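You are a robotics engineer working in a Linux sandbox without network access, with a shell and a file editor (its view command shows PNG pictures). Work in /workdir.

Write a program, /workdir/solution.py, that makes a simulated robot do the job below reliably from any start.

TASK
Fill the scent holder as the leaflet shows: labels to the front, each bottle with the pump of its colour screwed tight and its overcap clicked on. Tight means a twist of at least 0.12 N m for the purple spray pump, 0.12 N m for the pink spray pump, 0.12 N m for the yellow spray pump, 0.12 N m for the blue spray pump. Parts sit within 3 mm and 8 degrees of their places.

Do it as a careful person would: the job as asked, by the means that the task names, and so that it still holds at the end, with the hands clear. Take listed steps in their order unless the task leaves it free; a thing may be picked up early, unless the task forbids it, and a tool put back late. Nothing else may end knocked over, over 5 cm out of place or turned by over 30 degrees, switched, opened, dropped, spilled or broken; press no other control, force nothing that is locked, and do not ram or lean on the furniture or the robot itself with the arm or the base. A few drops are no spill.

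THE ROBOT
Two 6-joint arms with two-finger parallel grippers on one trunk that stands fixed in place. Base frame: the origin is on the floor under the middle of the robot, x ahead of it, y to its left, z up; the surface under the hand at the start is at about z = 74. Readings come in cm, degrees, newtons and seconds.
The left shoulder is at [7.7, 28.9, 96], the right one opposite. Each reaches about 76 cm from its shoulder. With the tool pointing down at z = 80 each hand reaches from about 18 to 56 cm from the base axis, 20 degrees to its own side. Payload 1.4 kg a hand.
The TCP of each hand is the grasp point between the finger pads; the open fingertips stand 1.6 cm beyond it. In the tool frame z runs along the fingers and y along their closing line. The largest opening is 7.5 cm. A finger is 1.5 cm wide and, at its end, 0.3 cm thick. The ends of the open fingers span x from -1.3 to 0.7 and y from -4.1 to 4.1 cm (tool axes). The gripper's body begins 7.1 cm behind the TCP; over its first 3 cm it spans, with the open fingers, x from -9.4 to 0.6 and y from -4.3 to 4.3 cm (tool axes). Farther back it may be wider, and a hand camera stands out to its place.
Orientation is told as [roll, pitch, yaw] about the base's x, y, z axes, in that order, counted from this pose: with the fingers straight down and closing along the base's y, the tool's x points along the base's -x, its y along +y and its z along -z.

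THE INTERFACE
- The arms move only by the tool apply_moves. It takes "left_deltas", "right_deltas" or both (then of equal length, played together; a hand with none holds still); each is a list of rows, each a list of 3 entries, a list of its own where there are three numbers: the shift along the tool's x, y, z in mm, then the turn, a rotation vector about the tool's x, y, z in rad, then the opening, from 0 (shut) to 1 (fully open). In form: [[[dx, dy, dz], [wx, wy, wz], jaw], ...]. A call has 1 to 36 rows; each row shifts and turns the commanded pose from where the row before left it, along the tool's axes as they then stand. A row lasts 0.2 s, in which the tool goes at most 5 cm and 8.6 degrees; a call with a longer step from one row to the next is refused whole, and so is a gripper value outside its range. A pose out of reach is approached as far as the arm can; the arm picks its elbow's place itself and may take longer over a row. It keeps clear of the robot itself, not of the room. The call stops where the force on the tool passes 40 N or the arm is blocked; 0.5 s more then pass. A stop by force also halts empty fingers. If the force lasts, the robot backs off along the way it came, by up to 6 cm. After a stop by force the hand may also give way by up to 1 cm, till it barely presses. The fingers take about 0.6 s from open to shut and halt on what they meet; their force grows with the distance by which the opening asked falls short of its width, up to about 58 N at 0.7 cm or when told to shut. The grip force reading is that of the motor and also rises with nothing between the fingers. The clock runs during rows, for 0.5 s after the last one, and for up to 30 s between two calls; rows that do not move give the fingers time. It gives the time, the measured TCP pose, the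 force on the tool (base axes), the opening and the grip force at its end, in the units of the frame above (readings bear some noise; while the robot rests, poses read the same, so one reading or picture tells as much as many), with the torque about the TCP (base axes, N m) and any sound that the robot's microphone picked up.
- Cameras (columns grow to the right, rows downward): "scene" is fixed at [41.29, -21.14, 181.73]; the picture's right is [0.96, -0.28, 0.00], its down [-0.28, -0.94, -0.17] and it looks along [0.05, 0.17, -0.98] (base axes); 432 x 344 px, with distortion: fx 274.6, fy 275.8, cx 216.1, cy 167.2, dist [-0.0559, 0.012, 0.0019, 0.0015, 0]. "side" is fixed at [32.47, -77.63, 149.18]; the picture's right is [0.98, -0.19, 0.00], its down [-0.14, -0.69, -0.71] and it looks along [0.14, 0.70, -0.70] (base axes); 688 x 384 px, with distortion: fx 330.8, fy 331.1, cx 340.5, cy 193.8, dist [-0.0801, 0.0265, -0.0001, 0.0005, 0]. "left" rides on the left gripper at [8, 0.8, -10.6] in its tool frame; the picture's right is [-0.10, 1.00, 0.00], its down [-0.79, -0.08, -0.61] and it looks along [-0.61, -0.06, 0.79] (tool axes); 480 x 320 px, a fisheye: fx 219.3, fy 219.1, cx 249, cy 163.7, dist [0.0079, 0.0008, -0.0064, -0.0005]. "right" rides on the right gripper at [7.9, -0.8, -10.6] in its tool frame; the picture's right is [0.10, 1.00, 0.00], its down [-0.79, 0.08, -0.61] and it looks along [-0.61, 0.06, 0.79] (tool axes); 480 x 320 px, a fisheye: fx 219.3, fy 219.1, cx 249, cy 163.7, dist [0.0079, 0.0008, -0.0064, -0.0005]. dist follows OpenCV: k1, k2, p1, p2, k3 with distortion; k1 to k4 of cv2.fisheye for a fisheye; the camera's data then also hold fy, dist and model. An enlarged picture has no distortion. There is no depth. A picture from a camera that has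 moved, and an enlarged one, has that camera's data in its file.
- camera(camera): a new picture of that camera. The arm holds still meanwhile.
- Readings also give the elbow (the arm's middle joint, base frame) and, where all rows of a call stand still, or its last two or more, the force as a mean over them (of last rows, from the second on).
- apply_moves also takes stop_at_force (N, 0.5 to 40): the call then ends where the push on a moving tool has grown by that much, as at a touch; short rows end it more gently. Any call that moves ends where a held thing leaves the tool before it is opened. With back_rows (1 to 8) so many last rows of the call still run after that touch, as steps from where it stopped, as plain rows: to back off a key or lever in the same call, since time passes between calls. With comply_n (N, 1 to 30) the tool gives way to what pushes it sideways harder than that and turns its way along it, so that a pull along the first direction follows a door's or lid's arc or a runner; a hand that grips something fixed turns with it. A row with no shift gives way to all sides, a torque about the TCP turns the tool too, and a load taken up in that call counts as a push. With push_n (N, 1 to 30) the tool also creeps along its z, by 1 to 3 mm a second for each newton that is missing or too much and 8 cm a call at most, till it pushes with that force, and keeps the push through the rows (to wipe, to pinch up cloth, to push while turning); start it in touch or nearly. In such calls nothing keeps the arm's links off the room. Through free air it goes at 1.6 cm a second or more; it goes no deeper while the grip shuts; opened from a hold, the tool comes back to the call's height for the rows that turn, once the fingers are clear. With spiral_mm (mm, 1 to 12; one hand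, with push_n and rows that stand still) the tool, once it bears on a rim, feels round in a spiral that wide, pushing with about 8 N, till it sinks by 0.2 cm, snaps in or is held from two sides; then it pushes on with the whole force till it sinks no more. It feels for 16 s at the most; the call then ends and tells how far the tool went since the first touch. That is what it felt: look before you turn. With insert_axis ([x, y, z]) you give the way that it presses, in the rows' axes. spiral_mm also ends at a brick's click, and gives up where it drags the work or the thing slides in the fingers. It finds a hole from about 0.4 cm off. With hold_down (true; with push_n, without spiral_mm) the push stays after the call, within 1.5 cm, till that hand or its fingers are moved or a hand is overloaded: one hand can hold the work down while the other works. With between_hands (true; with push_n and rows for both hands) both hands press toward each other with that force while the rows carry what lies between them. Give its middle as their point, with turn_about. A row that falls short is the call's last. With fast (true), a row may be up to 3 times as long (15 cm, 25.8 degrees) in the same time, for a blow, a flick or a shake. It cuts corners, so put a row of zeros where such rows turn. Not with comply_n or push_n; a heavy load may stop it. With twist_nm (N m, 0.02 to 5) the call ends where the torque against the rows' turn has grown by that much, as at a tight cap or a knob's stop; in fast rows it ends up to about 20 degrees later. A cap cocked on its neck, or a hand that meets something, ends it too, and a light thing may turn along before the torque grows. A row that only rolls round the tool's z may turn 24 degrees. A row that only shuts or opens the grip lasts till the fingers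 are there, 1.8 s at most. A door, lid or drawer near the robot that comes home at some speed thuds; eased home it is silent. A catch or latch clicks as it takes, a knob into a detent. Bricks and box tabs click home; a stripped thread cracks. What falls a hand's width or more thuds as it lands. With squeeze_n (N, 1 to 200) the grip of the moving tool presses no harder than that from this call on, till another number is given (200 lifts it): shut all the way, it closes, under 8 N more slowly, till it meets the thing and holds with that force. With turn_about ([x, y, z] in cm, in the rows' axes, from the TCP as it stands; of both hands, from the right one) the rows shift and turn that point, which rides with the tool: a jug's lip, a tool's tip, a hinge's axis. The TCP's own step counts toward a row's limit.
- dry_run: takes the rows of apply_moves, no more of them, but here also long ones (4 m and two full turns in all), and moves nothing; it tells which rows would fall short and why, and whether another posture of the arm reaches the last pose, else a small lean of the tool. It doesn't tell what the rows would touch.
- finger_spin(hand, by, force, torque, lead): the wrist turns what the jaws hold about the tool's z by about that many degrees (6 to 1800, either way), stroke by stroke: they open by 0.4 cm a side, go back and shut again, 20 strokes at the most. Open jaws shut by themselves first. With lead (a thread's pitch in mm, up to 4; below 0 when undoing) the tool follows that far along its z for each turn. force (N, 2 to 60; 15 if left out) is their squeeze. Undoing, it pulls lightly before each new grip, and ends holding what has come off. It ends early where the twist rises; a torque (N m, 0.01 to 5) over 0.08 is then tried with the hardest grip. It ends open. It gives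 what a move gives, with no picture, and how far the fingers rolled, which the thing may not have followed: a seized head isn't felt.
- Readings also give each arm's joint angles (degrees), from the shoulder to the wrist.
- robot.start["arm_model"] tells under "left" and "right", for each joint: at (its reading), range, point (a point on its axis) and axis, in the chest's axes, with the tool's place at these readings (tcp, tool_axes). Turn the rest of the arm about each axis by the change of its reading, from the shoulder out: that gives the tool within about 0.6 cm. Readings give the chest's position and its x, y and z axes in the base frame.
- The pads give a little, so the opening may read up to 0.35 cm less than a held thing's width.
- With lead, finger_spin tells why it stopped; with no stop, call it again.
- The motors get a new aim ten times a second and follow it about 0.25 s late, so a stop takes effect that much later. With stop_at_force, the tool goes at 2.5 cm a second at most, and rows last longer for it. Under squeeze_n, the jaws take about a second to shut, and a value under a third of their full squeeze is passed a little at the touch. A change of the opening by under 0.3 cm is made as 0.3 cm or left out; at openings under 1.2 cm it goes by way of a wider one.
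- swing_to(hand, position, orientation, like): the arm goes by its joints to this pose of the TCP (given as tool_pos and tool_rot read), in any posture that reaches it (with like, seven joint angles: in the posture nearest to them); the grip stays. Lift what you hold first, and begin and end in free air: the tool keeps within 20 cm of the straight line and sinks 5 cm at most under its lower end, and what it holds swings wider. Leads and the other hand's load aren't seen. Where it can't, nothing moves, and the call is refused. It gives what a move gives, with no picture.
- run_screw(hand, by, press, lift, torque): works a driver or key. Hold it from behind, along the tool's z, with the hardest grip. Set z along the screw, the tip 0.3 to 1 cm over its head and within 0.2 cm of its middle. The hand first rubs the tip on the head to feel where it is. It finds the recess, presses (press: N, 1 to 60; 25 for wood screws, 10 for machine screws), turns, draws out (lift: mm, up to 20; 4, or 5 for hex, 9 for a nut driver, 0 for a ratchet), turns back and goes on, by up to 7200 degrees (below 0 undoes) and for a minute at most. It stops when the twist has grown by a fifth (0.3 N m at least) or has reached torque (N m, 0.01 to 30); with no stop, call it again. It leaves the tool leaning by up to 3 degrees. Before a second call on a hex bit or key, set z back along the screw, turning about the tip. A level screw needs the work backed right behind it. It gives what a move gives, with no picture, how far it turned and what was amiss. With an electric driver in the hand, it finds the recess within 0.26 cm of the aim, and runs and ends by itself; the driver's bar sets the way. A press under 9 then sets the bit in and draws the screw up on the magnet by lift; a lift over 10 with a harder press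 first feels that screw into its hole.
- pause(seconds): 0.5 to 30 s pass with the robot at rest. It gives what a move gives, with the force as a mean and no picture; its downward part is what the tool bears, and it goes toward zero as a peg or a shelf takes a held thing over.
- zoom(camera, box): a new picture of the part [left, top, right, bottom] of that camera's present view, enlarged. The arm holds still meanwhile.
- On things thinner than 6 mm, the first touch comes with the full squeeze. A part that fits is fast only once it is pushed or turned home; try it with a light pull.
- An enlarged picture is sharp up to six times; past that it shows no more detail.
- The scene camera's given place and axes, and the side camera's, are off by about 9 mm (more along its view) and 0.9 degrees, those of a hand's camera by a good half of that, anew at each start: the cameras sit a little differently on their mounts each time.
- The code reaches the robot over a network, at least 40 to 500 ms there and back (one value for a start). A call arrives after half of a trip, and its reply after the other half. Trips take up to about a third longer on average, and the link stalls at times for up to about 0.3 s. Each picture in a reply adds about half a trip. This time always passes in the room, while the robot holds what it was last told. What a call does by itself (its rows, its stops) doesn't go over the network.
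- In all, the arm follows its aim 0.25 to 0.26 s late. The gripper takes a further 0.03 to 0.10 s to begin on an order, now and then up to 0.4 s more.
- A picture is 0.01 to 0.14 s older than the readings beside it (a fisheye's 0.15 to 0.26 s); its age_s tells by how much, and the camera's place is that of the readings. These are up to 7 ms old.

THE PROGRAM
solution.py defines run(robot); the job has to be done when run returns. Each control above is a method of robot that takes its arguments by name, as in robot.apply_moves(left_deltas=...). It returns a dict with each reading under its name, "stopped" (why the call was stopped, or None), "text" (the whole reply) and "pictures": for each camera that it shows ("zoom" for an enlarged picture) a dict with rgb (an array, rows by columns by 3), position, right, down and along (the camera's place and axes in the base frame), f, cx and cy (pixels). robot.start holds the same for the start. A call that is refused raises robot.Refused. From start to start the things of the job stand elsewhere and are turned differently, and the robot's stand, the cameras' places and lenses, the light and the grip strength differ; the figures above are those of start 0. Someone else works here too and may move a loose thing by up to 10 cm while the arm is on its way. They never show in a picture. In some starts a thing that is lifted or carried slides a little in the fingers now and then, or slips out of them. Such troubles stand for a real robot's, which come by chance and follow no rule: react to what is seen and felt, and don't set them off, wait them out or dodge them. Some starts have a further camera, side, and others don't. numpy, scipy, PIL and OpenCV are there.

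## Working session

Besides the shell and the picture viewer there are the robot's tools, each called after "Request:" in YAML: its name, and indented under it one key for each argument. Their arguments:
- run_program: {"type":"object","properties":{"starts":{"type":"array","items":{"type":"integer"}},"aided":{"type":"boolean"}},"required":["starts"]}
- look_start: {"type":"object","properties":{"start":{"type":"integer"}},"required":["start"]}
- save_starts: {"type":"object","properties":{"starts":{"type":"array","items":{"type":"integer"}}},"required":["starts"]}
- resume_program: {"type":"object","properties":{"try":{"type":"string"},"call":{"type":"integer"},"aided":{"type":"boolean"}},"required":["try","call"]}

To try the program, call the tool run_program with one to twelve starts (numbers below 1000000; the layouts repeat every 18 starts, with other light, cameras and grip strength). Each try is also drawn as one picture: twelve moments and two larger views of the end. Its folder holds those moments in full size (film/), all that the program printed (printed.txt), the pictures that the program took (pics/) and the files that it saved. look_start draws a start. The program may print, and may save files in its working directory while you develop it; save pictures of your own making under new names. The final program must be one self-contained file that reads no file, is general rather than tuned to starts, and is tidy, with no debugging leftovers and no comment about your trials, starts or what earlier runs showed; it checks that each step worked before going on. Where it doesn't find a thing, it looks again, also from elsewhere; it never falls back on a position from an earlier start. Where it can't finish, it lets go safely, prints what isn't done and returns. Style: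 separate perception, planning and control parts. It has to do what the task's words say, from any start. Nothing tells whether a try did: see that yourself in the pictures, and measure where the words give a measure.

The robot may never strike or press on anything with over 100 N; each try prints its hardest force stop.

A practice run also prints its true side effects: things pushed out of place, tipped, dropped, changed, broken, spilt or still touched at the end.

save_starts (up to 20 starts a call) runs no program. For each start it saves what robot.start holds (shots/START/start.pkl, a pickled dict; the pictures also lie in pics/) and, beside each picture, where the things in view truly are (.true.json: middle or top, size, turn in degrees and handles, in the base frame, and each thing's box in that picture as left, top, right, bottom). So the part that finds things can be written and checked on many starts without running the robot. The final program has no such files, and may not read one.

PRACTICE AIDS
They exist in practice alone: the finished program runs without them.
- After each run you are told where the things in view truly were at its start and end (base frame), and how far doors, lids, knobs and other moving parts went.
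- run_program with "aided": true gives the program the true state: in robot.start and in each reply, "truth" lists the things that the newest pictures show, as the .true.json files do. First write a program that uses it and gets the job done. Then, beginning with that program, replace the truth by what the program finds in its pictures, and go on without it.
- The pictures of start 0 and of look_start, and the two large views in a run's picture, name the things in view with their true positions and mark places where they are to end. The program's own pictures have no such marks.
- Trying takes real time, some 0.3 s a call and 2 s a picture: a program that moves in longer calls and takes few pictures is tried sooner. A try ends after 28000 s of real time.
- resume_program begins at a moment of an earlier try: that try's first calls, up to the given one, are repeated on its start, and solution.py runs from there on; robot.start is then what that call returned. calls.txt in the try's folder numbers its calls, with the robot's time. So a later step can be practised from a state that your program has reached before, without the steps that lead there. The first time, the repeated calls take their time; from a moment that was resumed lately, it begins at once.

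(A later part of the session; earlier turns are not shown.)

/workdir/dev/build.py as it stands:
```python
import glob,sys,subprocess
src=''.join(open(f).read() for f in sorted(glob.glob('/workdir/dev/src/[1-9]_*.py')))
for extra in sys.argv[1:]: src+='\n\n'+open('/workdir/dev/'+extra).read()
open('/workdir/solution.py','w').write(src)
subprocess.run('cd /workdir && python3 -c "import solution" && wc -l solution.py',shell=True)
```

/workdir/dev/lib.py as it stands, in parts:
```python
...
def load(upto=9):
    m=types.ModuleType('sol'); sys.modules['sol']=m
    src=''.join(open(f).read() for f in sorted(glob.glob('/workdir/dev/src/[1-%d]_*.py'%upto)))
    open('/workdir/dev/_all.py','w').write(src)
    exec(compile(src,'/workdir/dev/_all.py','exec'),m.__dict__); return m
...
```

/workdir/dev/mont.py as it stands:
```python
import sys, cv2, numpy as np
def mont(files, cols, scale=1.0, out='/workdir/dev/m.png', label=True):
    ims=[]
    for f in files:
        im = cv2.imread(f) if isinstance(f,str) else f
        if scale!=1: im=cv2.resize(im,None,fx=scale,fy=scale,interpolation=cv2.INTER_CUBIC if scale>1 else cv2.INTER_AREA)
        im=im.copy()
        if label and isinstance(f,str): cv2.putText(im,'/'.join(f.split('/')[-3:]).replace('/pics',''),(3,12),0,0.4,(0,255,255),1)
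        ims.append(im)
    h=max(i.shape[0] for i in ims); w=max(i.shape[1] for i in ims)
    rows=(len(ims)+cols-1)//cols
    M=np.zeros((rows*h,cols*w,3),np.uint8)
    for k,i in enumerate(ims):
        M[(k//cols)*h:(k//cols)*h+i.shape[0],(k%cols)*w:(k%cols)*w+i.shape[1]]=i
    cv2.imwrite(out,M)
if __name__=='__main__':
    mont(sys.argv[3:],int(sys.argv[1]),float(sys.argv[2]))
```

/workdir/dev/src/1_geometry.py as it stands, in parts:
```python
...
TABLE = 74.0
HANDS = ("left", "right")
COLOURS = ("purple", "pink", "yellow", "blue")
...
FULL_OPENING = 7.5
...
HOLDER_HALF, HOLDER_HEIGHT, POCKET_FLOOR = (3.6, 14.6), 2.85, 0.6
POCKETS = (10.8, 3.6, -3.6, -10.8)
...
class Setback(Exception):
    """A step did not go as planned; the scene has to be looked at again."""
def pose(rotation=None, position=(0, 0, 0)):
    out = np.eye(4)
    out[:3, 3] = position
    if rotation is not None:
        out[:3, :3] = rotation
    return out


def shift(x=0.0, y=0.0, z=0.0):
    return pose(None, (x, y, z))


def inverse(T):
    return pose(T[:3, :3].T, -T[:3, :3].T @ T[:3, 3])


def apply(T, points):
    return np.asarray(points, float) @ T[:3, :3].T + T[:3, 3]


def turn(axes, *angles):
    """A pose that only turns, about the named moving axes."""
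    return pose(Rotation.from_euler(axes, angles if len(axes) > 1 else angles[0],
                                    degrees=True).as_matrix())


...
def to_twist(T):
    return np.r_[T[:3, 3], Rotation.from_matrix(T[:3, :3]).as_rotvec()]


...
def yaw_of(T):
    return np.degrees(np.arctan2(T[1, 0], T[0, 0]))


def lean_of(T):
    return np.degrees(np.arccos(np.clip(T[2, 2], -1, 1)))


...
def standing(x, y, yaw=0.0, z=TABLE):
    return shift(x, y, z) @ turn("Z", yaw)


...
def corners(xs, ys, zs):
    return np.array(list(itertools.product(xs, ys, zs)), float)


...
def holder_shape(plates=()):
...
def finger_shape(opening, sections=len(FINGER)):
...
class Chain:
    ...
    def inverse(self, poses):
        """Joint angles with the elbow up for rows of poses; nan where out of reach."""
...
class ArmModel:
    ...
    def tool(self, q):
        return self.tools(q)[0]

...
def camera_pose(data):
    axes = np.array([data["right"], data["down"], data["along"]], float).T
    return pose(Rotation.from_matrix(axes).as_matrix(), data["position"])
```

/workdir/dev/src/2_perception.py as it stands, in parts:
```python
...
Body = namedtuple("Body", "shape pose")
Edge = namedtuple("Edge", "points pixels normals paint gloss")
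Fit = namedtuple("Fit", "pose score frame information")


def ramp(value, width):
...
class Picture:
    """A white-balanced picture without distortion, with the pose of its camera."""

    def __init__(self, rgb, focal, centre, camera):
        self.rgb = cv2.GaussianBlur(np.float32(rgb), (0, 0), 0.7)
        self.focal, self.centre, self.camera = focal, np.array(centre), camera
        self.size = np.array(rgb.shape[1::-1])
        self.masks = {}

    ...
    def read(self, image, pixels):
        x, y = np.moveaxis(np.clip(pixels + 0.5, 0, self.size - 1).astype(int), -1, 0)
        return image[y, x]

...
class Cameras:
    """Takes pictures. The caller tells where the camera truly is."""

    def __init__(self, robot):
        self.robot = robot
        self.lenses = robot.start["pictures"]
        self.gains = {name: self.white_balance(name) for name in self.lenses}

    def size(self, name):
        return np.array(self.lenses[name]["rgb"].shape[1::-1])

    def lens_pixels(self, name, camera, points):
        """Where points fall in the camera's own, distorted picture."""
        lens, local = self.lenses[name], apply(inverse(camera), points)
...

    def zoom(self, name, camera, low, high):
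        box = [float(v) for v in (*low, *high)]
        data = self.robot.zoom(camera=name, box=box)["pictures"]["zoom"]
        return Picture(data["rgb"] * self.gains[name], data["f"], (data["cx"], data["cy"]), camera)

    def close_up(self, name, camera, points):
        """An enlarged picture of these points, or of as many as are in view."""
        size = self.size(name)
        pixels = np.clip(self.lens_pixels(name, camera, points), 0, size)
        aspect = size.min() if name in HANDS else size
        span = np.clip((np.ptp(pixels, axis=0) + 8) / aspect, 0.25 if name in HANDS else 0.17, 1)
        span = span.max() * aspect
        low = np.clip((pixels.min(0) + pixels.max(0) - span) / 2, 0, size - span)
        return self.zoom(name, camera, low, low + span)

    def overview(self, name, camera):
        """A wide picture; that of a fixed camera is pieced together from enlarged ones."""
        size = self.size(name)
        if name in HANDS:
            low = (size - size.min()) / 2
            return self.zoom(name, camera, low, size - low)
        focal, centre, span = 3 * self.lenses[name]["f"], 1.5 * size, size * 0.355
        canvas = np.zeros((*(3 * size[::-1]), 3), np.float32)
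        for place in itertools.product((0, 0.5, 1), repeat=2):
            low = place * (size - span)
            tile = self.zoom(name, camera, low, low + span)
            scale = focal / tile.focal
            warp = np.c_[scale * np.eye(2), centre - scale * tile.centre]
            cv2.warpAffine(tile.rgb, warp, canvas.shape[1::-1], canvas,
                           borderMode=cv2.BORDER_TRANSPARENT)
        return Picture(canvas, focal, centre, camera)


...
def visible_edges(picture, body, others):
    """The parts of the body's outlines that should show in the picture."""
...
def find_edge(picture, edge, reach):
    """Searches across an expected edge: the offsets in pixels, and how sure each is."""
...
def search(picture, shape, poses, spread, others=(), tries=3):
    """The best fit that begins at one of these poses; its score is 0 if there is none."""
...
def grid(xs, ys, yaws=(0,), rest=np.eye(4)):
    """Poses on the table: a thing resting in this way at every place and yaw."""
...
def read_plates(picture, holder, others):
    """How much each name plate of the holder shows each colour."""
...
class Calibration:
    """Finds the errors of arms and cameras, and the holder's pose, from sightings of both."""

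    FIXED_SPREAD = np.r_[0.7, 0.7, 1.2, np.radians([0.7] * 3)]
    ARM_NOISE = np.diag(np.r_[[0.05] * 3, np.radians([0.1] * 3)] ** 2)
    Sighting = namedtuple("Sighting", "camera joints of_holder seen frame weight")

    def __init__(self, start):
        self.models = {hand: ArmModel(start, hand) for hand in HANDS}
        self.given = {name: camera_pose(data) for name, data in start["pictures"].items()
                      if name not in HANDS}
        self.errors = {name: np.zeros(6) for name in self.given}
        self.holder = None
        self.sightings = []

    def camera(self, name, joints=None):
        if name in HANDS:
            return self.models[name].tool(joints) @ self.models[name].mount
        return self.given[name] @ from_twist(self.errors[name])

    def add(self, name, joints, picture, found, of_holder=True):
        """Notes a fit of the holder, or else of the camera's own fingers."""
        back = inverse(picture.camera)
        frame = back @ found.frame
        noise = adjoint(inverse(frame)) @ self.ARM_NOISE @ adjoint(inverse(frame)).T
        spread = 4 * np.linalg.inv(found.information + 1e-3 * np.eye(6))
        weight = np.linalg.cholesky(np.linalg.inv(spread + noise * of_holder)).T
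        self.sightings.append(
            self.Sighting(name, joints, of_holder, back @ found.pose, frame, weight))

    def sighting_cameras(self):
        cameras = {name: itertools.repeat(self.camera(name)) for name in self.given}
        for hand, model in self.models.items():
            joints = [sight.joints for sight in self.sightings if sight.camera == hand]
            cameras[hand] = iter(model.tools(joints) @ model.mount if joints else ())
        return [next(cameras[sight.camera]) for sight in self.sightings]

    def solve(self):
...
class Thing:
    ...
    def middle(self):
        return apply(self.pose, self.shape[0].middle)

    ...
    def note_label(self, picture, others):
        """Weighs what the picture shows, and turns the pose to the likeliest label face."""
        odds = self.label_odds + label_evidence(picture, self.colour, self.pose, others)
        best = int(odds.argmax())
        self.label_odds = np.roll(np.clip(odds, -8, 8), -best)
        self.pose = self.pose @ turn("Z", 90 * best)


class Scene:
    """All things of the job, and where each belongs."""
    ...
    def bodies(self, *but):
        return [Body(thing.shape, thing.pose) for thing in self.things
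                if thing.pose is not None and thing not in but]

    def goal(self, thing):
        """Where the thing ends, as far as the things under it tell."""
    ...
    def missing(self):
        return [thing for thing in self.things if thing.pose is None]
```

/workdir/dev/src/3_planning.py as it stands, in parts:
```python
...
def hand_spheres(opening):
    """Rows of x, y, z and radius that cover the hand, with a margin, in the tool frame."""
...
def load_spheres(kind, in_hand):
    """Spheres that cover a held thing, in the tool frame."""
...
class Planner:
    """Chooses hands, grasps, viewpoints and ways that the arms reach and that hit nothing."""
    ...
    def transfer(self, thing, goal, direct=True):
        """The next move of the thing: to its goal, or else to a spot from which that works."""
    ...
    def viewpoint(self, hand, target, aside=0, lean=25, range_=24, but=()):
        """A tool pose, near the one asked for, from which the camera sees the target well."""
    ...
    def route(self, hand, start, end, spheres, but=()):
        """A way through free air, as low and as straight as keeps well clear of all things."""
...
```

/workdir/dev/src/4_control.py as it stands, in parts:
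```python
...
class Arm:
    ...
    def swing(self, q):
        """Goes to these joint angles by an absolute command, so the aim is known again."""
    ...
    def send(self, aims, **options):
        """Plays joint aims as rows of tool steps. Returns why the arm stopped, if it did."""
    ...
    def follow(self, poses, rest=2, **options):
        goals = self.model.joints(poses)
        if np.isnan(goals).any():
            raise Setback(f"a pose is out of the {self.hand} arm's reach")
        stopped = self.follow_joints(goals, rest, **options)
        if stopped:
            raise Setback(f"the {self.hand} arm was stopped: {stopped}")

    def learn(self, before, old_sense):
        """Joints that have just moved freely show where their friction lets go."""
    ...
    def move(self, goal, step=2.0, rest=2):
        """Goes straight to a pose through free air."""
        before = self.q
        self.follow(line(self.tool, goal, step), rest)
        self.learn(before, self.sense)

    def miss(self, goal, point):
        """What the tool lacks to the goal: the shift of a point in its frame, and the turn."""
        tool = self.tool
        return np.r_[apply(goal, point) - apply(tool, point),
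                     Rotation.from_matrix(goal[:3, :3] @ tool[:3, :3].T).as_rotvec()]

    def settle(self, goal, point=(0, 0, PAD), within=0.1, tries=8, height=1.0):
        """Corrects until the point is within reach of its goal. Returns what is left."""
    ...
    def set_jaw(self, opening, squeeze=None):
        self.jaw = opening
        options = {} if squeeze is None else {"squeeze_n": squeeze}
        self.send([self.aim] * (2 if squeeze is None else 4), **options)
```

```bash
cd /workdir/dev; python3 - <<'E'
s=open('src/2_perception.py').read()
s=s.replace('''    def __init__(self, rgb, focal, centre, camera):
''','''    def __init__(self, rgb, focal, centre, camera, joints=None):
''').replace('''        self.focal, self.centre, self.camera = focal, np.array(centre), camera
''','''        self.focal, self.centre = focal, np.array(centre)
        self.camera, self.joints = camera, joints
''')
s=s.replace('''    """Takes pictures. The caller tells where the camera truly is."""

    def __init__(self, robot):
        self.robot = robot
''','''    """Takes pictures, and gives each the camera's calibrated pose."""

    def __init__(self, robot, calibration):
        self.robot, self.calibration = robot, calibration
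''')
s=s.replace('''    def zoom(self, name, camera, low, high):''','''    def zoom(self, name, low, high):''')
s=s.replace('''        return Picture(data["rgb"] * self.gains[name], data["f"], (data["cx"], data["cy"]), camera)
''','''        joints = None
        if name in HANDS:
            model = self.calibration.models[name]
            joints = model.chain.inverse(camera_pose(data) @ inverse(model.given_mount))[0]
        return Picture(data["rgb"] * self.gains[name], data["f"], (data["cx"], data["cy"]),
                       self.calibration.camera(name, joints), joints)
''')
s=s.replace("self.zoom(name, camera, low","self.zoom(name, low").replace("def overview(self, name, camera)","def overview(self, name)").replace("return Picture(canvas, focal, centre, camera)","return Picture(canvas, focal, centre, tile.camera)")
s=s.replace('''    Sighting = namedtuple("Sighting", "camera joints of_holder seen frame weight")
''','').replace('''Fit = namedtuple("Fit", "pose score frame information")
''','''Fit = namedtuple("Fit", "pose score frame information")
Sighting = namedtuple("Sighting", "camera joints of_holder seen frame weight")
''').replace('''        self.sightings.append(
            self.Sighting(name, joints, of_holder, back @ found.pose, frame, weight))''','''        self.sightings.append(
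            Sighting(name, picture.joints, of_holder, back @ found.pose, frame, weight))''').replace("def add(self, name, joints, picture,","def add(self, name, picture,")
open('src/2_perception.py','w').write(s)
E
cat > src/5_job.py <<'E'


# ======================================================================================
# The job
# ======================================================================================

def outline_box(thing, margin):
    """The corners of a box round the thing."""
    points = apply(thing.pose, np.vstack([solid.points for solid in thing.shape]))
    return corners(*zip(points.min(0) - margin, points.max(0) + margin))


class Job:
    def __init__(self, robot):
        self.calibration = Calibration(robot.start)
        self.cameras = Cameras(robot, self.calibration)
        self.scene = Scene()
        self.planner = Planner(self.scene, self.calibration.models)
        self.arms = {hand: Arm(robot, hand, self.calibration.models[hand]) for hand in HANDS}
        self.parked = set()
        self.held = None
        self.in_hand = None

    # ---- moving about

    def travel(self, arm, goal):
        """Takes the hand through free air, with the other arm out of the way."""
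        for other in self.arms.values():
            if other is not arm:
                self.park(other)
        self.parked.discard(arm.hand)
        self.go(arm, goal)

    def go(self, arm, goal):
        if not arm.aim_known:
            arm.swing(arm.q)
        spheres = hand_spheres(round(arm.width, 1))
        if self.held:
            spheres = np.vstack([spheres, load_spheres(self.held.kind, self.in_hand)])
        before = arm.q
        arm.follow(self.planner.route(arm.hand, arm.tool, goal, spheres, [self.held]), rest=4)
        arm.learn(before, arm.sense)

    def park(self, arm):
        if arm.hand not in self.parked:
            self.go(arm, PARKED[arm.hand])
            self.parked.add(arm.hand)

    # ---- looking

    def look(self, arm, points):
        """A close-up of these points, and the fingers as they stand in it."""
        picture = self.cameras.close_up(arm.hand, arm.camera, points)
        return picture, Body(arm.fingers.shape, arm.model.tool(picture.joints))

    def survey(self):
        for arm in self.arms.values():
            self.park(arm)
        for name in self.calibration.given:
            if self.scene.missing():
                self.scene.survey(self.cameras.overview(name))

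    def sight_holder(self, name, picture, others):
        holder = self.scene.holder
        steps = np.arange(-4.5, 4.6, 0.5)
        near = holder.pose @ grid(steps, steps, np.arange(-9, 10, 3), shift(z=-TABLE))
        shape = holder_shape(tuple(self.scene.order or ()))
        found = search(picture, shape, near, (2, 2, 1.5, 3, 3, 4), others)
        if found.score > 0.3:
            found = fit(picture, Body(shape, found.pose), (2, 2, 2, 4, 4, 4), others, 0.4)
        if found.score > 0.5:
            self.calibration.add(name, picture, found)
            return found.pose
        return None

    def sight_fingers(self, arm):
        for opening in (4.5, FULL_OPENING):
            arm.set_jaw(opening)
            arm.send([arm.aim] * 2)
            shape = finger_shape(round(arm.width, 2), 3)
            picture, fingers = self.look(arm, apply(arm.tool, corners((-2, 2), (-5, 5), (-1, 2))))
            tries = [fit(picture, Body(shape, fingers.pose @ shift(x, y)), [0.6] * 6, (), 0.6,
                         fingers.pose) for x in (-0.5, 0, 0.5) for y in (-0.5, 0, 0.5)]
            found = max(tries, key=lambda result: result.score)
            if found.score > 0.3:
                self.calibration.add(arm.hand, picture, found, of_holder=False)

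    def update_calibration(self):
        """Solves anew; what the scene camera found moves with that camera."""
        old = self.calibration.camera("scene")
        self.calibration.solve()
        new = self.calibration.camera("scene")
        for thing in self.scene.things:
            if thing.pose is not None:
                line_of_sight = new[:3, :3] @ apply(inverse(old), thing.middle)
                seen = new[:3, 3] + line_of_sight * (thing.middle[2] - new[2, 3]) / line_of_sight[2]
                thing.pose = shift(*seen - thing.middle) @ thing.pose
        self.scene.holder.pose = self.calibration.holder

    def calibrate(self):
        """Looks at the holder from many postures to learn where the hands truly are."""
        scene, holder = self.scene, self.scene.holder
        self.calibration.holder = standing(*holder.pose[:2, 3], yaw_of(holder.pose))
        picture = self.cameras.close_up("scene", self.calibration.camera("scene"),
                                        outline_box(holder, 3))
        self.sight_holder("scene", picture, scene.bodies(holder))
        plates = np.zeros((len(POCKETS), len(COLOURS)))
        for arm, side in zip(self.arms.values(), (1, -1)):
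            views = [(0, 15, 36, 0), (40, 10, 32, 4), (30, 45, 30, -5), (0, 50, 34, 0),
                     (-35, 35, 28, 5), (-30, 0, 27, 0), (5, 25, 24, -4)]
            for k, (aside, lean, range_, y) in enumerate(views):
                target = apply(holder.pose, (0, side * y, HOLDER_HEIGHT))
                self.travel(arm, self.planner.viewpoint(arm.hand, target, side * aside, lean,
                                                        range_, [holder]))
                if k == 0:
                    self.sight_fingers(arm)
                picture, fingers = self.look(arm, outline_box(holder, 3 if k < 2 else 1))
                others = [*scene.bodies(holder), fingers]
                seen = self.sight_holder(arm.hand, picture, others)
                if seen is not None:
                    plates += read_plates(picture, seen, others)
                    order = [COLOURS[k] for k in plates.argmax(1)]
                    if len(set(order)) == len(order) and plates.max(1).min() > 0.5:
                        scene.order = order
                if k in (0, 2, len(views) - 1):
                    self.update_calibration()

    def locate(self, arm, thing, leeway=2.0):
        """Finds a thing near where it is thought to be, from where the hand is now."""
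        picture, fingers = self.look(arm, outline_box(thing, 0.7 * leeway + 0.3))
        others = [*self.scene.bodies(thing), fingers]
        steps = np.linspace(-leeway, leeway, 17)
        yaws = np.arange(-45, 45, 10) if thing.kind == "bottle" and leeway > 1 else (0,)
        near = np.array([shift(x, y) @ thing.pose @ turn("Z", yaw) for yaw in yaws for x, y in [(0, 0)]])
        near = np.repeat(near, len(steps) ** 2, 0)
        near[:, :3, 3] += np.tile(corners(steps, steps, [0]), (len(yaws), 1))
        found = search(picture, thing.shape, near, Scene.ON_TABLE, others)
        if found.score < 0.5:
            raise Setback(f"the {thing} is not where it was")
        thing.pose = found.pose
        if thing.kind == "bottle":
            thing.note_label(picture, others)

    def inspect(self, thing):
        """Looks at a loose thing from near by; a bottle from more sides till its label shows."""
        arm = self.arms["left" if thing.middle[1] > 0 else "right"]
        for aside in (0, 45, -45):
            self.travel(arm, self.planner.viewpoint(arm.hand, thing.middle, aside, but=[thing]))
            self.locate(arm, thing)
            if thing.kind != "bottle" or thing.label_known:
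                break

    def check_hold(self, arm, leeway=0.5):
        """Measures how the held thing sits in the fingers."""
        thing = self.held
        if abs(arm.width - HOLDS[thing.kind].width + 0.15) > 0.45:
            raise Setback(f"the {thing} is not in the fingers")
        thing.pose = arm.tool @ self.in_hand
        picture, fingers = self.look(arm, outline_box(thing, 0.5))
        found = fit(picture, Body(thing.shape, fingers.pose @ self.in_hand),
                    (leeway, 0.15, leeway, 1, 8 * leeway, 1), [fingers], leeway, fingers.pose)
        if found.score < 0.4:
            raise Setback(f"the {thing} does not sit in the fingers as it should")
        self.in_hand = inverse(fingers.pose) @ found.pose

    # ---- handling

    def pick(self, arm, thing, grasp):
        hold = HOLDS[thing.kind]
        arm.jaw = hold.opening
        self.travel(arm, shift(z=hold.rise) @ thing.pose @ grasp)
        arm.move(shift(z=0.45 * hold.rise) @ thing.pose @ grasp)
        self.locate(arm, thing, 1.0)
        arm.settle(shift(z=0.45 * hold.rise) @ thing.pose @ grasp, within=0.25, height=0.3)
        arm.move(shift(z=0.4) @ thing.pose @ grasp, 1.0)
        arm.settle(thing.pose @ grasp, within=0.12)
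        self.locate(arm, thing, 0.6)
        arm.settle(thing.pose @ grasp, within=0.15)
        arm.set_jaw(0, hold.squeeze)
        self.held, self.in_hand = thing, inverse(thing.pose @ grasp) @ thing.pose
        self.check_hold(arm)
        arm.move(shift(z=hold.rise) @ arm.tool, 1.0)
        self.check_hold(arm)

    def release(self, arm):
        thing, hold = self.held, HOLDS[self.held.kind]
        thing.pose = arm.tool @ self.in_hand
        arm.set_jaw(hold.opening)
        self.held = None
        arm.move(shift(z=hold.rise) @ arm.tool, 1.5)
E
cat > dbg.py <<'E'
import pickle, io, time, os, base64, zlib, traceback
LOGF=open('log.txt','w',buffering=1); NC=[0]; NP=[0]; RAW=[]; CLK=[0]; T0=time.time()
def say(*a):
    LOGF.write('[%d %.0fs] '%(NC[0],CLK[0])+' '.join(np.array2string(x,precision=2,suppress_small=True,max_line_width=200) if isinstance(x,np.ndarray) else ('%.2f'%x if isinstance(x,float) else str(x)) for x in a)+'\n')
def pz(T): return 'xyz %s yaw %.1f lean %.1f'%(T[:3,3].round(2),yaw_of(T),lean_of(T))
def tz(T): return 'xyz %s head %.0f lean %.0f'%(T[:3,3].round(1),np.degrees(np.arctan2(-T[0,1],T[1,1])),180-lean_of(T))
class Spy:
    def __init__(s,r): s.r=r; s.start=r.start; s.Refused=r.Refused; s.last=None
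    def __getattr__(s,n):
        f=getattr(s.r,n)
        def g(**k):
            r=f(**k); NC[0]+=1; CLK[0]=r.get('clock',CLK[0]); s.last=r
            if r.get('stopped'): say('STOP',r['stopped'])
            for l in r['text'].split('\n'):
                if any(w in l.lower() for w in ('sound','click','thud','crack','heard','short','slid','left the')): say('TEXT',l[:300])
            RAW.append((NC[0],n,k,{a:b for a,b in r.items() if a!='pictures'}))
            return r
        return g
def shot(picture,bodies=(),others=(),tag=''):
    im=np.clip(picture.rgb[...,::-1]*230,0,255).astype(np.uint8).copy()
    for b in bodies:
        for e in visible_edges(picture,b,[o for o in others if o is not b]):
            off,q=find_edge(picture,e,3)
            for x,f,s in zip(e.pixels,off,q):
                ok=s>.3 and abs(f)<1.8
                cv2.circle(im,tuple(int(round(v)) for v in x),1,(0,255,0) if ok else (0,0,255),-1)
    if picture.joints is not None: im=im[::-1,::-1].copy()
    cv2.putText(im,'%d %s'%(NC[0],tag),(3,14),0,0.5,(0,255,255),1); NP[0]+=1
    cv2.imwrite('o%04d_%03d.jpg'%(NC[0],NP[0]),im)
DEPTH=[0]
def _wrap_fit(f,name):
    def g(picture,*a,**k):
        DEPTH[0]+=1
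        try: r=f(picture,*a,**k)
        finally: DEPTH[0]-=1
        if DEPTH[0]==0:
            shape=a[0].shape if name=='fit' else a[0]; others=a[2 if name=='fit' else 3] if len(a)>(2 if name=='fit' else 3) else k.get('others',())
            if shape[0].paint!='dark' and picture.rgb.shape[0]<700:
                shot(picture,[Body(shape,r.pose)] if r.pose is not None else [],others,'%s %s %.2f'%(name,shape[0].paint,r.score))
            if shape[0].paint!='dark': say('   ',name,shape[0].paint,float(r.score),pz(r.pose) if r.pose is not None else None)
        return r
    return g
fit=_wrap_fit(fit,'fit'); search=_wrap_fit(search,'search')
_settle=Arm.settle
def _s(self,goal,*a,**k):
    n=NC[0]; p=a[0] if a else k.get('point',(0,0,PAD)); m=self.miss(goal,p); r=_settle(self,goal,*a,**k); say('    settle',m[:3],'->',self.miss(goal,p)[:3],float(r),'in',NC[0]-n); return r
Arm.settle=_s
def _trace(cls,names):
    for n in names:
        def mk(f,n):
            def g(self,*a,**k):
                say(n,*[tz(x) if isinstance(x,np.ndarray) and x.shape==(4,4) else getattr(x,'hand',x) for x in a if not isinstance(x,(list,Picture))]); return f(self,*a,**k)
            return g
        if hasattr(cls,n): setattr(cls,n,mk(getattr(cls,n),n))
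_trace(Job,'survey calibrate inspect pick release go seat set_down insert screw click recover'.split())
class _P(pickle.Pickler):
    def persistent_id(s,o):
        if isinstance(o,Spy): return 'robot'
        if isinstance(o,type) and globals().get(o.__name__) is o and o.__module__==Job.__module__: return o.__name__
def checkpoint(job,tag):
    b=io.BytesIO(); job.cameras.lenses={n:{**{k:v for k,v in d.items()},'rgb':np.zeros(d['rgb'].shape,np.uint8)} for n,d in job.cameras.lenses.items()}
    _P(b).dump(job); open('ck_%04d_%s.b64'%(NC[0],tag),'w').write(base64.b64encode(zlib.compress(b.getvalue())).decode()); say('CHECKPOINT',tag)
def restore(robot,text,n):
    class U(pickle.Unpickler):
        def persistent_load(s,p): return robot if p=='robot' else globals()[p]
    NC[0]=n; return U(io.BytesIO(zlib.decompress(base64.b64decode(text)))).load()
def guarded(main):
    def run(robot):
        try: main(Spy(robot))
        except Exception: say(traceback.format_exc()); print(traceback.format_exc()[-400:])
        say('END real %.0f s'%(time.time()-T0)); pickle.dump(RAW,open('raw.pkl','wb'))
    return run
E
cat > x1.py <<'E'
@guarded
def run(robot):
    job=Job(robot)
    for arm in job.arms.values():
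        arm.swing(arm.model.joints(PARKED[arm.hand])[0]); job.parked.add(arm.hand)
    job.survey(); job.calibrate(); sc=job.scene
    for h in HANDS: e=job.calibration.models[h].errors; say(h,np.degrees(e[:9]),e[9:15],np.degrees(e[15:]))
    cal=job.calibration
    for s,c in zip(cal.sightings,cal.sighting_cameras()):
        ex=inverse(c)@cal.holder if s.of_holder else inverse(cal.models[s.camera].mount); d=to_twist(inverse(s.frame)@ex@inverse(s.seen)@s.frame); say(s.camera,s.of_holder,d[:3],np.degrees(d[3:]),float(np.linalg.norm(s.weight@d)))
    say(sc.order)
    for t in sc.things: say(t,pz(t.pose) if t.pose is not None else None)
    checkpoint(job,'cal')
    for b in sc.bottles.values():
        job.inspect(b); say(b,pz(b.pose),b.label_odds)
    checkpoint(job,'insp')
    b=sc.bottles['purple']; plan=job.planner.transfer(b,sc.goal(b)); arm=job.arms[plan.hand]; say(plan.hand,plan.final,tz(plan.grasp))
    job.pick(arm,b,plan.grasp); checkpoint(job,'held')
E
python3 build.py dbg.py x1.py
```

```text
1545 solution.py
```

Request:
run_program:
  starts: [7]

```text
start 7: the program ran to its end; ended at 109 s after 60 calls; force stops 0; side effects: none; picture: runs/010_start7/film.png
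truly, at the start (base frame, cm): purple scent bottle middle [62.0, 29.2, 78.9], turned -67.0 degrees; pink scent bottle middle [33.8, 14.1, 78.9], turned 148.0 degrees; yellow scent bottle middle [51.4, 29.1, 78.9], turned -20.0 degrees; blue scent bottle middle [51.7, 21.2, 78.9], turned 110.0 degrees; purple spray pump middle [52.8, -36.0, 80.0], turned -97.0 degrees; purple overcap middle [33.9, -17.8, 75.5], turned -65.0 degrees; pink spray pump middle [54.1, -24.9, 80.0], turned -97.0 degrees; pink overcap middle [38.9, -35.9, 75.5], turned -63.0 degrees; yellow spray pump middle [52.1, -41.6, 80.0], turned -97.0 degrees; yellow overcap middle [38.3, -23.9, 75.5], turned -83.0 degrees; blue spray pump middle [53.4, -30.5, 80.0], turned -97.0 degrees; blue overcap middle [43.4, -41.7, 75.5], turned -103.0 degrees; pump stand middle [53.1, -33.3, 77.7], turned -97.0 degrees
truly, at the end (base frame, cm): purple scent bottle middle [62.0, 29.2, 78.9], turned -67.0 degrees; pink scent bottle middle [33.8, 14.1, 78.9], turned 148.0 degrees; yellow scent bottle middle [51.4, 29.1, 78.9], turned -20.0 degrees; blue scent bottle middle [51.7, 21.2, 78.9], turned 110.0 degrees; purple spray pump middle [52.8, -36.0, 80.0], turned -97.0 degrees; purple overcap middle [33.9, -17.8, 75.5], turned -65.0 degrees; pink spray pump middle [54.1, -24.9, 80.0], turned -97.0 degrees; pink overcap middle [38.9, -35.9, 75.5], turned -63.0 degrees; yellow spray pump middle [52.1, -41.6, 80.0], turned -97.0 degrees; yellow overcap middle [38.3, -23.9, 75.5], turned -83.0 degrees; blue spray pump middle [53.4, -30.5, 80.0], turned -97.0 degrees; blue overcap middle [43.4, -41.7, 75.5], turned -103.0 degrees; pump stand middle [53.1, -33.3, 77.7], turned -97.0 degrees
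                                                                                                                                  ~^^^^^^^^^^^^^
  File "solution.py", line 1410, in inspect
    self.locate(arm, thing)
    ~~~~~~~~~~~^^^^^^^^^^^^
  File "solution.py", line 1400, in locate
    raise Setback(f"the {thing} is not where it was")
<run_path>.Setback: the purple bottle is not where it was
```

```bash
cd /workdir/runs/010_start7; cut -c1-170 log.txt | grep -v '^  ' | head -120; ls | head -50; wc -l ../../dev/src/*; cat > ../../dev/ov.sh <<'E'
#!/bin/bash
# ov.sh dir from to [cols scale]
cd /workdir/runs/$1*; python3 /workdir/dev/mont.py ${4:-5} ${5:-0.7} $(ls o*.jpg | awk -v a=$2 -v b=$3 '{n=substr($0,2,4)+0; if(n>=a&&n<=b)print}' | head -${6:-20})
E
chmod +x ../../dev/ov.sh; sed -i 's/if label and isinstance/if False and isinstance/' ../../dev/mont.py; ../../dev/ov.sh 010_start7 0 100 6 0.6 36
```

```text
[2 2s] survey
[11 2s]     search wood 0.91 xyz [47.81 -1.71 74.  ] yaw 0.1 lean 0.0
[11 2s]     search print 0.90 xyz [ 70.16 -12.98  73.9 ] yaw 17.5 lean 0.6
[11 2s]     search wood 0.86 xyz [ 52.96 -33.95  74.  ] yaw 83.4 lean 0.0
[11 2s]     search purple 0.60 xyz [62.21 28.77 74.  ] yaw 25.9 lean 0.0
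[11 2s]     search pink 0.84 xyz [33.51 13.4  74.  ] yaw 57.1 lean 0.0
[11 2s]     search yellow 0.83 xyz [51.08 28.34 74.  ] yaw 69.9 lean 0.0
[11 2s]     search blue 0.77 xyz [51.44 20.46 74.  ] yaw 23.2 lean 0.0
[11 2s]     search purple 0.73 xyz [ 52.66 -36.77  81.4 ] yaw 83.8 lean 0.0
[11 2s]     search pink 0.80 xyz [ 54.03 -25.63  81.4 ] yaw 83.0 lean 0.0
[11 2s]     search yellow 0.78 xyz [ 52.07 -42.37  81.4 ] yaw 83.8 lean 0.0
[11 2s]     search blue 0.66 xyz [ 53.33 -31.19  81.4 ] yaw 82.2 lean 0.0
[11 2s]     search purple 0.97 xyz [ 33.74 -18.49  74.  ] yaw -0.5 lean 0.0
[11 2s]     search pink 0.98 xyz [ 38.74 -36.56  74.  ] yaw -0.8 lean 0.0
[11 2s]     search yellow 1.00 xyz [ 38.11 -24.55  74.  ] yaw 0.4 lean 0.0
[11 2s]     search blue 0.92 xyz [ 43.31 -42.44  74.  ] yaw -0.1 lean 0.0
[11 2s] calibrate
[12 2s]     search wood 0.92 xyz [47.8  -1.73 73.98] yaw 0.0 lean 0.5
[12 2s]     fit wood 0.84 xyz [47.81 -1.73 73.98] yaw -0.0 lean 0.6
[12 2s] go left xyz [36.9  5.5 95.9] head -37 lean 20
[21 20s]     search wood 0.88 xyz [47.28  0.28 73.62] yaw 0.4 lean 2.8
[21 20s]     fit wood 0.82 xyz [47.28  0.28 73.63] yaw 0.4 lean 2.9
[21 20s] go left xyz [38.3  1.  93.4] head 8 lean 20
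[23 24s]     search wood 0.88 xyz [48.65 -1.14 74.16] yaw 0.0 lean 0.7
[23 24s]     fit wood 0.82 xyz [48.65 -1.13 74.17] yaw 0.0 lean 0.5
[23 24s] go left xyz [35.  -4.2 87.9] head -10 lean 40
[25 28s]     search wood 0.88 xyz [48.62 -1.3  74.29] yaw 0.1 lean 0.7
[25 28s]     fit wood 0.97 xyz [48.62 -1.3  74.29] yaw 0.1 lean 0.7
[25 28s] go left xyz [34.5  8.6 89.8] head -36 lean 40
[27 32s]     search wood 0.68 xyz [48.39  0.91 74.18] yaw -2.9 lean 2.2
[27 32s]     fit wood 0.59 xyz [48.39  0.93 74.18] yaw -3.0 lean 2.3
[27 32s] go left xyz [44.3 12.9 88.9] head -66 lean 30
[29 36s]     search wood 0.91 xyz [48.81 -0.83 73.84] yaw -0.3 lean 0.1
[29 36s]     fit wood 0.84 xyz [48.81 -0.83 73.84] yaw -0.3 lean 0.1
[29 36s] go left xyz [45.4  5.2 89.8] head -66 lean 20
[31 39s]     search wood 0.92 xyz [48.74 -1.01 73.9 ] yaw -0.4 lean 0.1
[31 39s]     fit wood 0.85 xyz [48.74 -1.01 73.9 ] yaw -0.4 lean 0.1
[31 39s] go left xyz [44.3 -2.7 87.6] head -34 lean 20
[33 43s]     search wood 0.83 xyz [48.79 -1.04 73.86] yaw -0.5 lean 0.4
[33 43s]     fit wood 0.78 xyz [48.79 -1.04 73.86] yaw -0.5 lean 0.4
[33 43s] go left xyz [19. 50. 97.] head 58 lean 0
[35 53s] go right xyz [37.4 -7.6 96.1] head 34 lean 20
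[44 67s]     search wood 0.84 xyz [47.61 -0.69 73.72] yaw -1.8 lean 1.1
[44 67s]     fit wood 0.82 xyz [47.61 -0.69 73.72] yaw -1.8 lean 1.1
[44 67s] go right xyz [38.5 -1.9 93. ] head -9 lean 20
[46 71s]     search wood 0.90 xyz [48.59 -1.03 74.1 ] yaw -0.3 lean 0.4
[46 71s]     fit wood 0.83 xyz [48.59 -1.03 74.1 ] yaw -0.3 lean 0.4
[46 71s] go right xyz [35.   3.3 87.5] head 9 lean 40
[48 75s]     search wood 0.91 xyz [48.47 -0.8  74.29] yaw -0.2 lean 0.8
[48 75s]     fit wood 0.99 xyz [48.47 -0.8  74.29] yaw -0.3 lean 0.8
[48 75s] go right xyz [33.7 -9.5 89.3] head 34 lean 40
[50 79s]     search wood 0.67 xyz [48.36 -3.09 73.95] yaw -0.3 lean 0.9
[50 79s]     fit wood 0.55 xyz [48.35 -3.   73.96] yaw -0.2 lean 1.0
[50 79s] go right xyz [ 43.1 -14.4  88.5] head 64 lean 30
[52 83s]     search wood 0.89 xyz [48.55 -1.17 73.93] yaw -0.2 lean 0.7
[52 83s]     fit wood 0.84 xyz [48.55 -1.17 73.93] yaw -0.2 lean 0.7
[52 83s] go right xyz [45.3 -4.7 90.3] head 64 lean 10
[54 87s]     search wood 0.91 xyz [48.47 -1.01 73.95] yaw -0.1 lean 0.3
[54 87s]     fit wood 0.86 xyz [48.47 -1.01 73.95] yaw -0.1 lean 0.3
[54 87s] go right xyz [43.6  1.4 87.1] head 33 lean 20
[56 90s]     search wood 0.89 xyz [48.52 -0.97 73.99] yaw -0.2 lean 0.4
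[56 90s]     fit wood 0.84 xyz [48.52 -0.97 73.99] yaw -0.2 lean 0.4
[56 90s] left [-0.12 -0.29  0.24 -1.74 -0.02 -1.25  0.78 -0.01  0.28] [-0.18 -0.38 -0.13 -0.28 -0.26  0.33] [-0.25  0.26 -0.1 ]
[56 90s] right [-0.47 -0.29  0.42 -0.52 -0.03 -2.6   0.92  0.25  0.24] [ 0.11  0.35 -0.13 -0.53  0.15 -0.14] [ 0.44 -0.3   0.23]
[56 90s] scene True [-0.    0.01  0.02] [0.12 0.63 0.  ] 0.42
[56 90s] left False [ 0.01  0.01 -0.02] [0.25 0.   0.2 ] 0.85
[56 90s] left False [-0.01  0.01  0.01] [ 0.31 -0.12  0.22] 0.55
[56 90s] left True [ 0.02 -0.02 -0.02] [ 0.14 -0.54  0.09] 0.72
[56 90s] left True [ 0.06  0.03 -0.  ] [ 0.1  -0.86  0.11] 0.99
[56 90s] left True [-0.05  0.08 -0.07] [ 0.07 -0.73  0.  ] 2.23
[56 90s] left True [ 0.32 -1.86 -0.27] [ 2.22 -0.81  2.71] 15.09
[56 90s] left True [-0.03 -0.06  0.03] [ 0.1  -0.16 -0.06] 1.48
[56 90s] left True [ 0.09  0.06 -0.03] [-0.04 -0.33  0.11] 1.63
[56 90s] left True [0.04 0.05 0.03] [-0.01 -0.71  0.19] 1.29
[56 90s] right False [ 0.   -0.   -0.02] [-0.23 -0.17 -0.13] 0.69
[56 90s] right False [-0.02 -0.    0.01] [-0.17 -0.31 -0.07] 0.60
[56 90s] right True [-0.01 -0.06 -0.01] [ 0.01 -0.22 -0.01] 0.83
[56 90s] right True [ 0.06  0.   -0.01] [ 0.1  -0.41 -0.06] 0.76
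[56 90s] right True [-0.01 -0.04 -0.07] [-0.08 -0.29 -0.09] 1.22
[56 90s] right True [ 0.08  1.89 -0.07] [-0.3  -0.63  0.01] 11.34
[56 90s] right True [-0.03  0.05  0.02] [-0.14 -0.39  0.06] 1.74
[56 90s] right True [ 0.07 -0.03 -0.01] [ 0.09 -0.3  -0.1 ] 1.21
[56 90s] right True [ 0.02 -0.06 -0.01] [-0.02 -0.41 -0.05] 0.82
[56 90s] ['purple', 'pink', 'yellow', 'blue']
[56 90s] holder xyz [48.48 -1.23 74.  ] yaw -0.3 lean 0.0
[56 90s] leaflet xyz [ 70.81 -12.73  73.9 ] yaw 17.5 lean 0.6
[56 90s] stand xyz [ 53.41 -33.45  74.  ] yaw 83.4 lean 0.0
[56 90s] purple bottle xyz [63.16 29.22 74.  ] yaw 25.9 lean 0.0
[56 90s] pink bottle xyz [34.27 13.94 74.  ] yaw 57.1 lean 0.0
[56 90s] yellow bottle xyz [51.99 28.84 74.  ] yaw 69.9 lean 0.0
[56 90s] blue bottle xyz [52.29 20.93 74.  ] yaw 23.2 lean 0.0
[56 90s] purple pump xyz [ 53.07 -36.28  81.4 ] yaw 83.8 lean 0.0
[56 90s] pink pump xyz [ 54.52 -25.19  81.4 ] yaw 83.0 lean 0.0
[56 90s] yellow pump xyz [ 52.44 -41.85  81.4 ] yaw 83.8 lean 0.0
[56 90s] blue pump xyz [ 53.78 -30.73  81.4 ] yaw 82.2 lean 0.0
[56 90s] purple cap xyz [ 34.31 -17.91  74.  ] yaw -0.5 lean 0.0
[56 90s] pink cap xyz [ 39.19 -35.95  74.  ] yaw -0.8 lean 0.0
[56 90s] yellow cap xyz [ 38.64 -23.98  74.  ] yaw 0.4 lean 0.0
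[56 90s] blue cap xyz [ 43.71 -41.82  74.  ] yaw -0.1 lean 0.0
[56 90s] CHECKPOINT cal
[56 90s] inspect purple bottle
[56 90s] go right xyz [ 19. -50.  97.] head -58 lean 0
[58 101s] go left xyz [56.3 28.8 87.5] head -1 lean 30
[60 108s]     search purple 0.49 xyz [62.96 28.64 74.  ] yaw 57.7 lean 0.1
[60 108s] Traceback (most recent call last):
<run_path>.Setback: the purple bottle is not where it was

[60 108s] END real 80 s
calls.txt
ck_0056_cal.b64
film
film.png
log.txt
o0012_001.jpg
o0012_002.jpg
o0021_003.jpg
o0021_004.jpg
o0023_005.jpg
o0023_006.jpg
o0025_007.jpg
o0025_008.jpg
o0027_009.jpg
o0027_010.jpg
o0029_011.jpg
o0029_012.jpg
o0031_013.jpg
o0031_014.jpg
o0033_015.jpg
o0033_016.jpg
o0044_017.jpg
o0044_018.jpg
o0046_019.jpg
o0046_020.jpg
o0048_021.jpg
o0048_022.jpg
o0050_023.jpg
o0050_024.jpg
o0052_025.jpg
o0052_026.jpg
o0054_027.jpg
o0054_028.jpg
o0056_029.jpg
o0056_030.jpg
o0060_031.jpg
pics
printed.txt
raw.pkl
solution.py
  345 ../../dev/src/1_geometry.py
  554 ../../dev/src/2_perception.py
  222 ../../dev/src/3_planning.py
  140 ../../dev/src/4_control.py
  190 ../../dev/src/5_job.py
 1451 total
```

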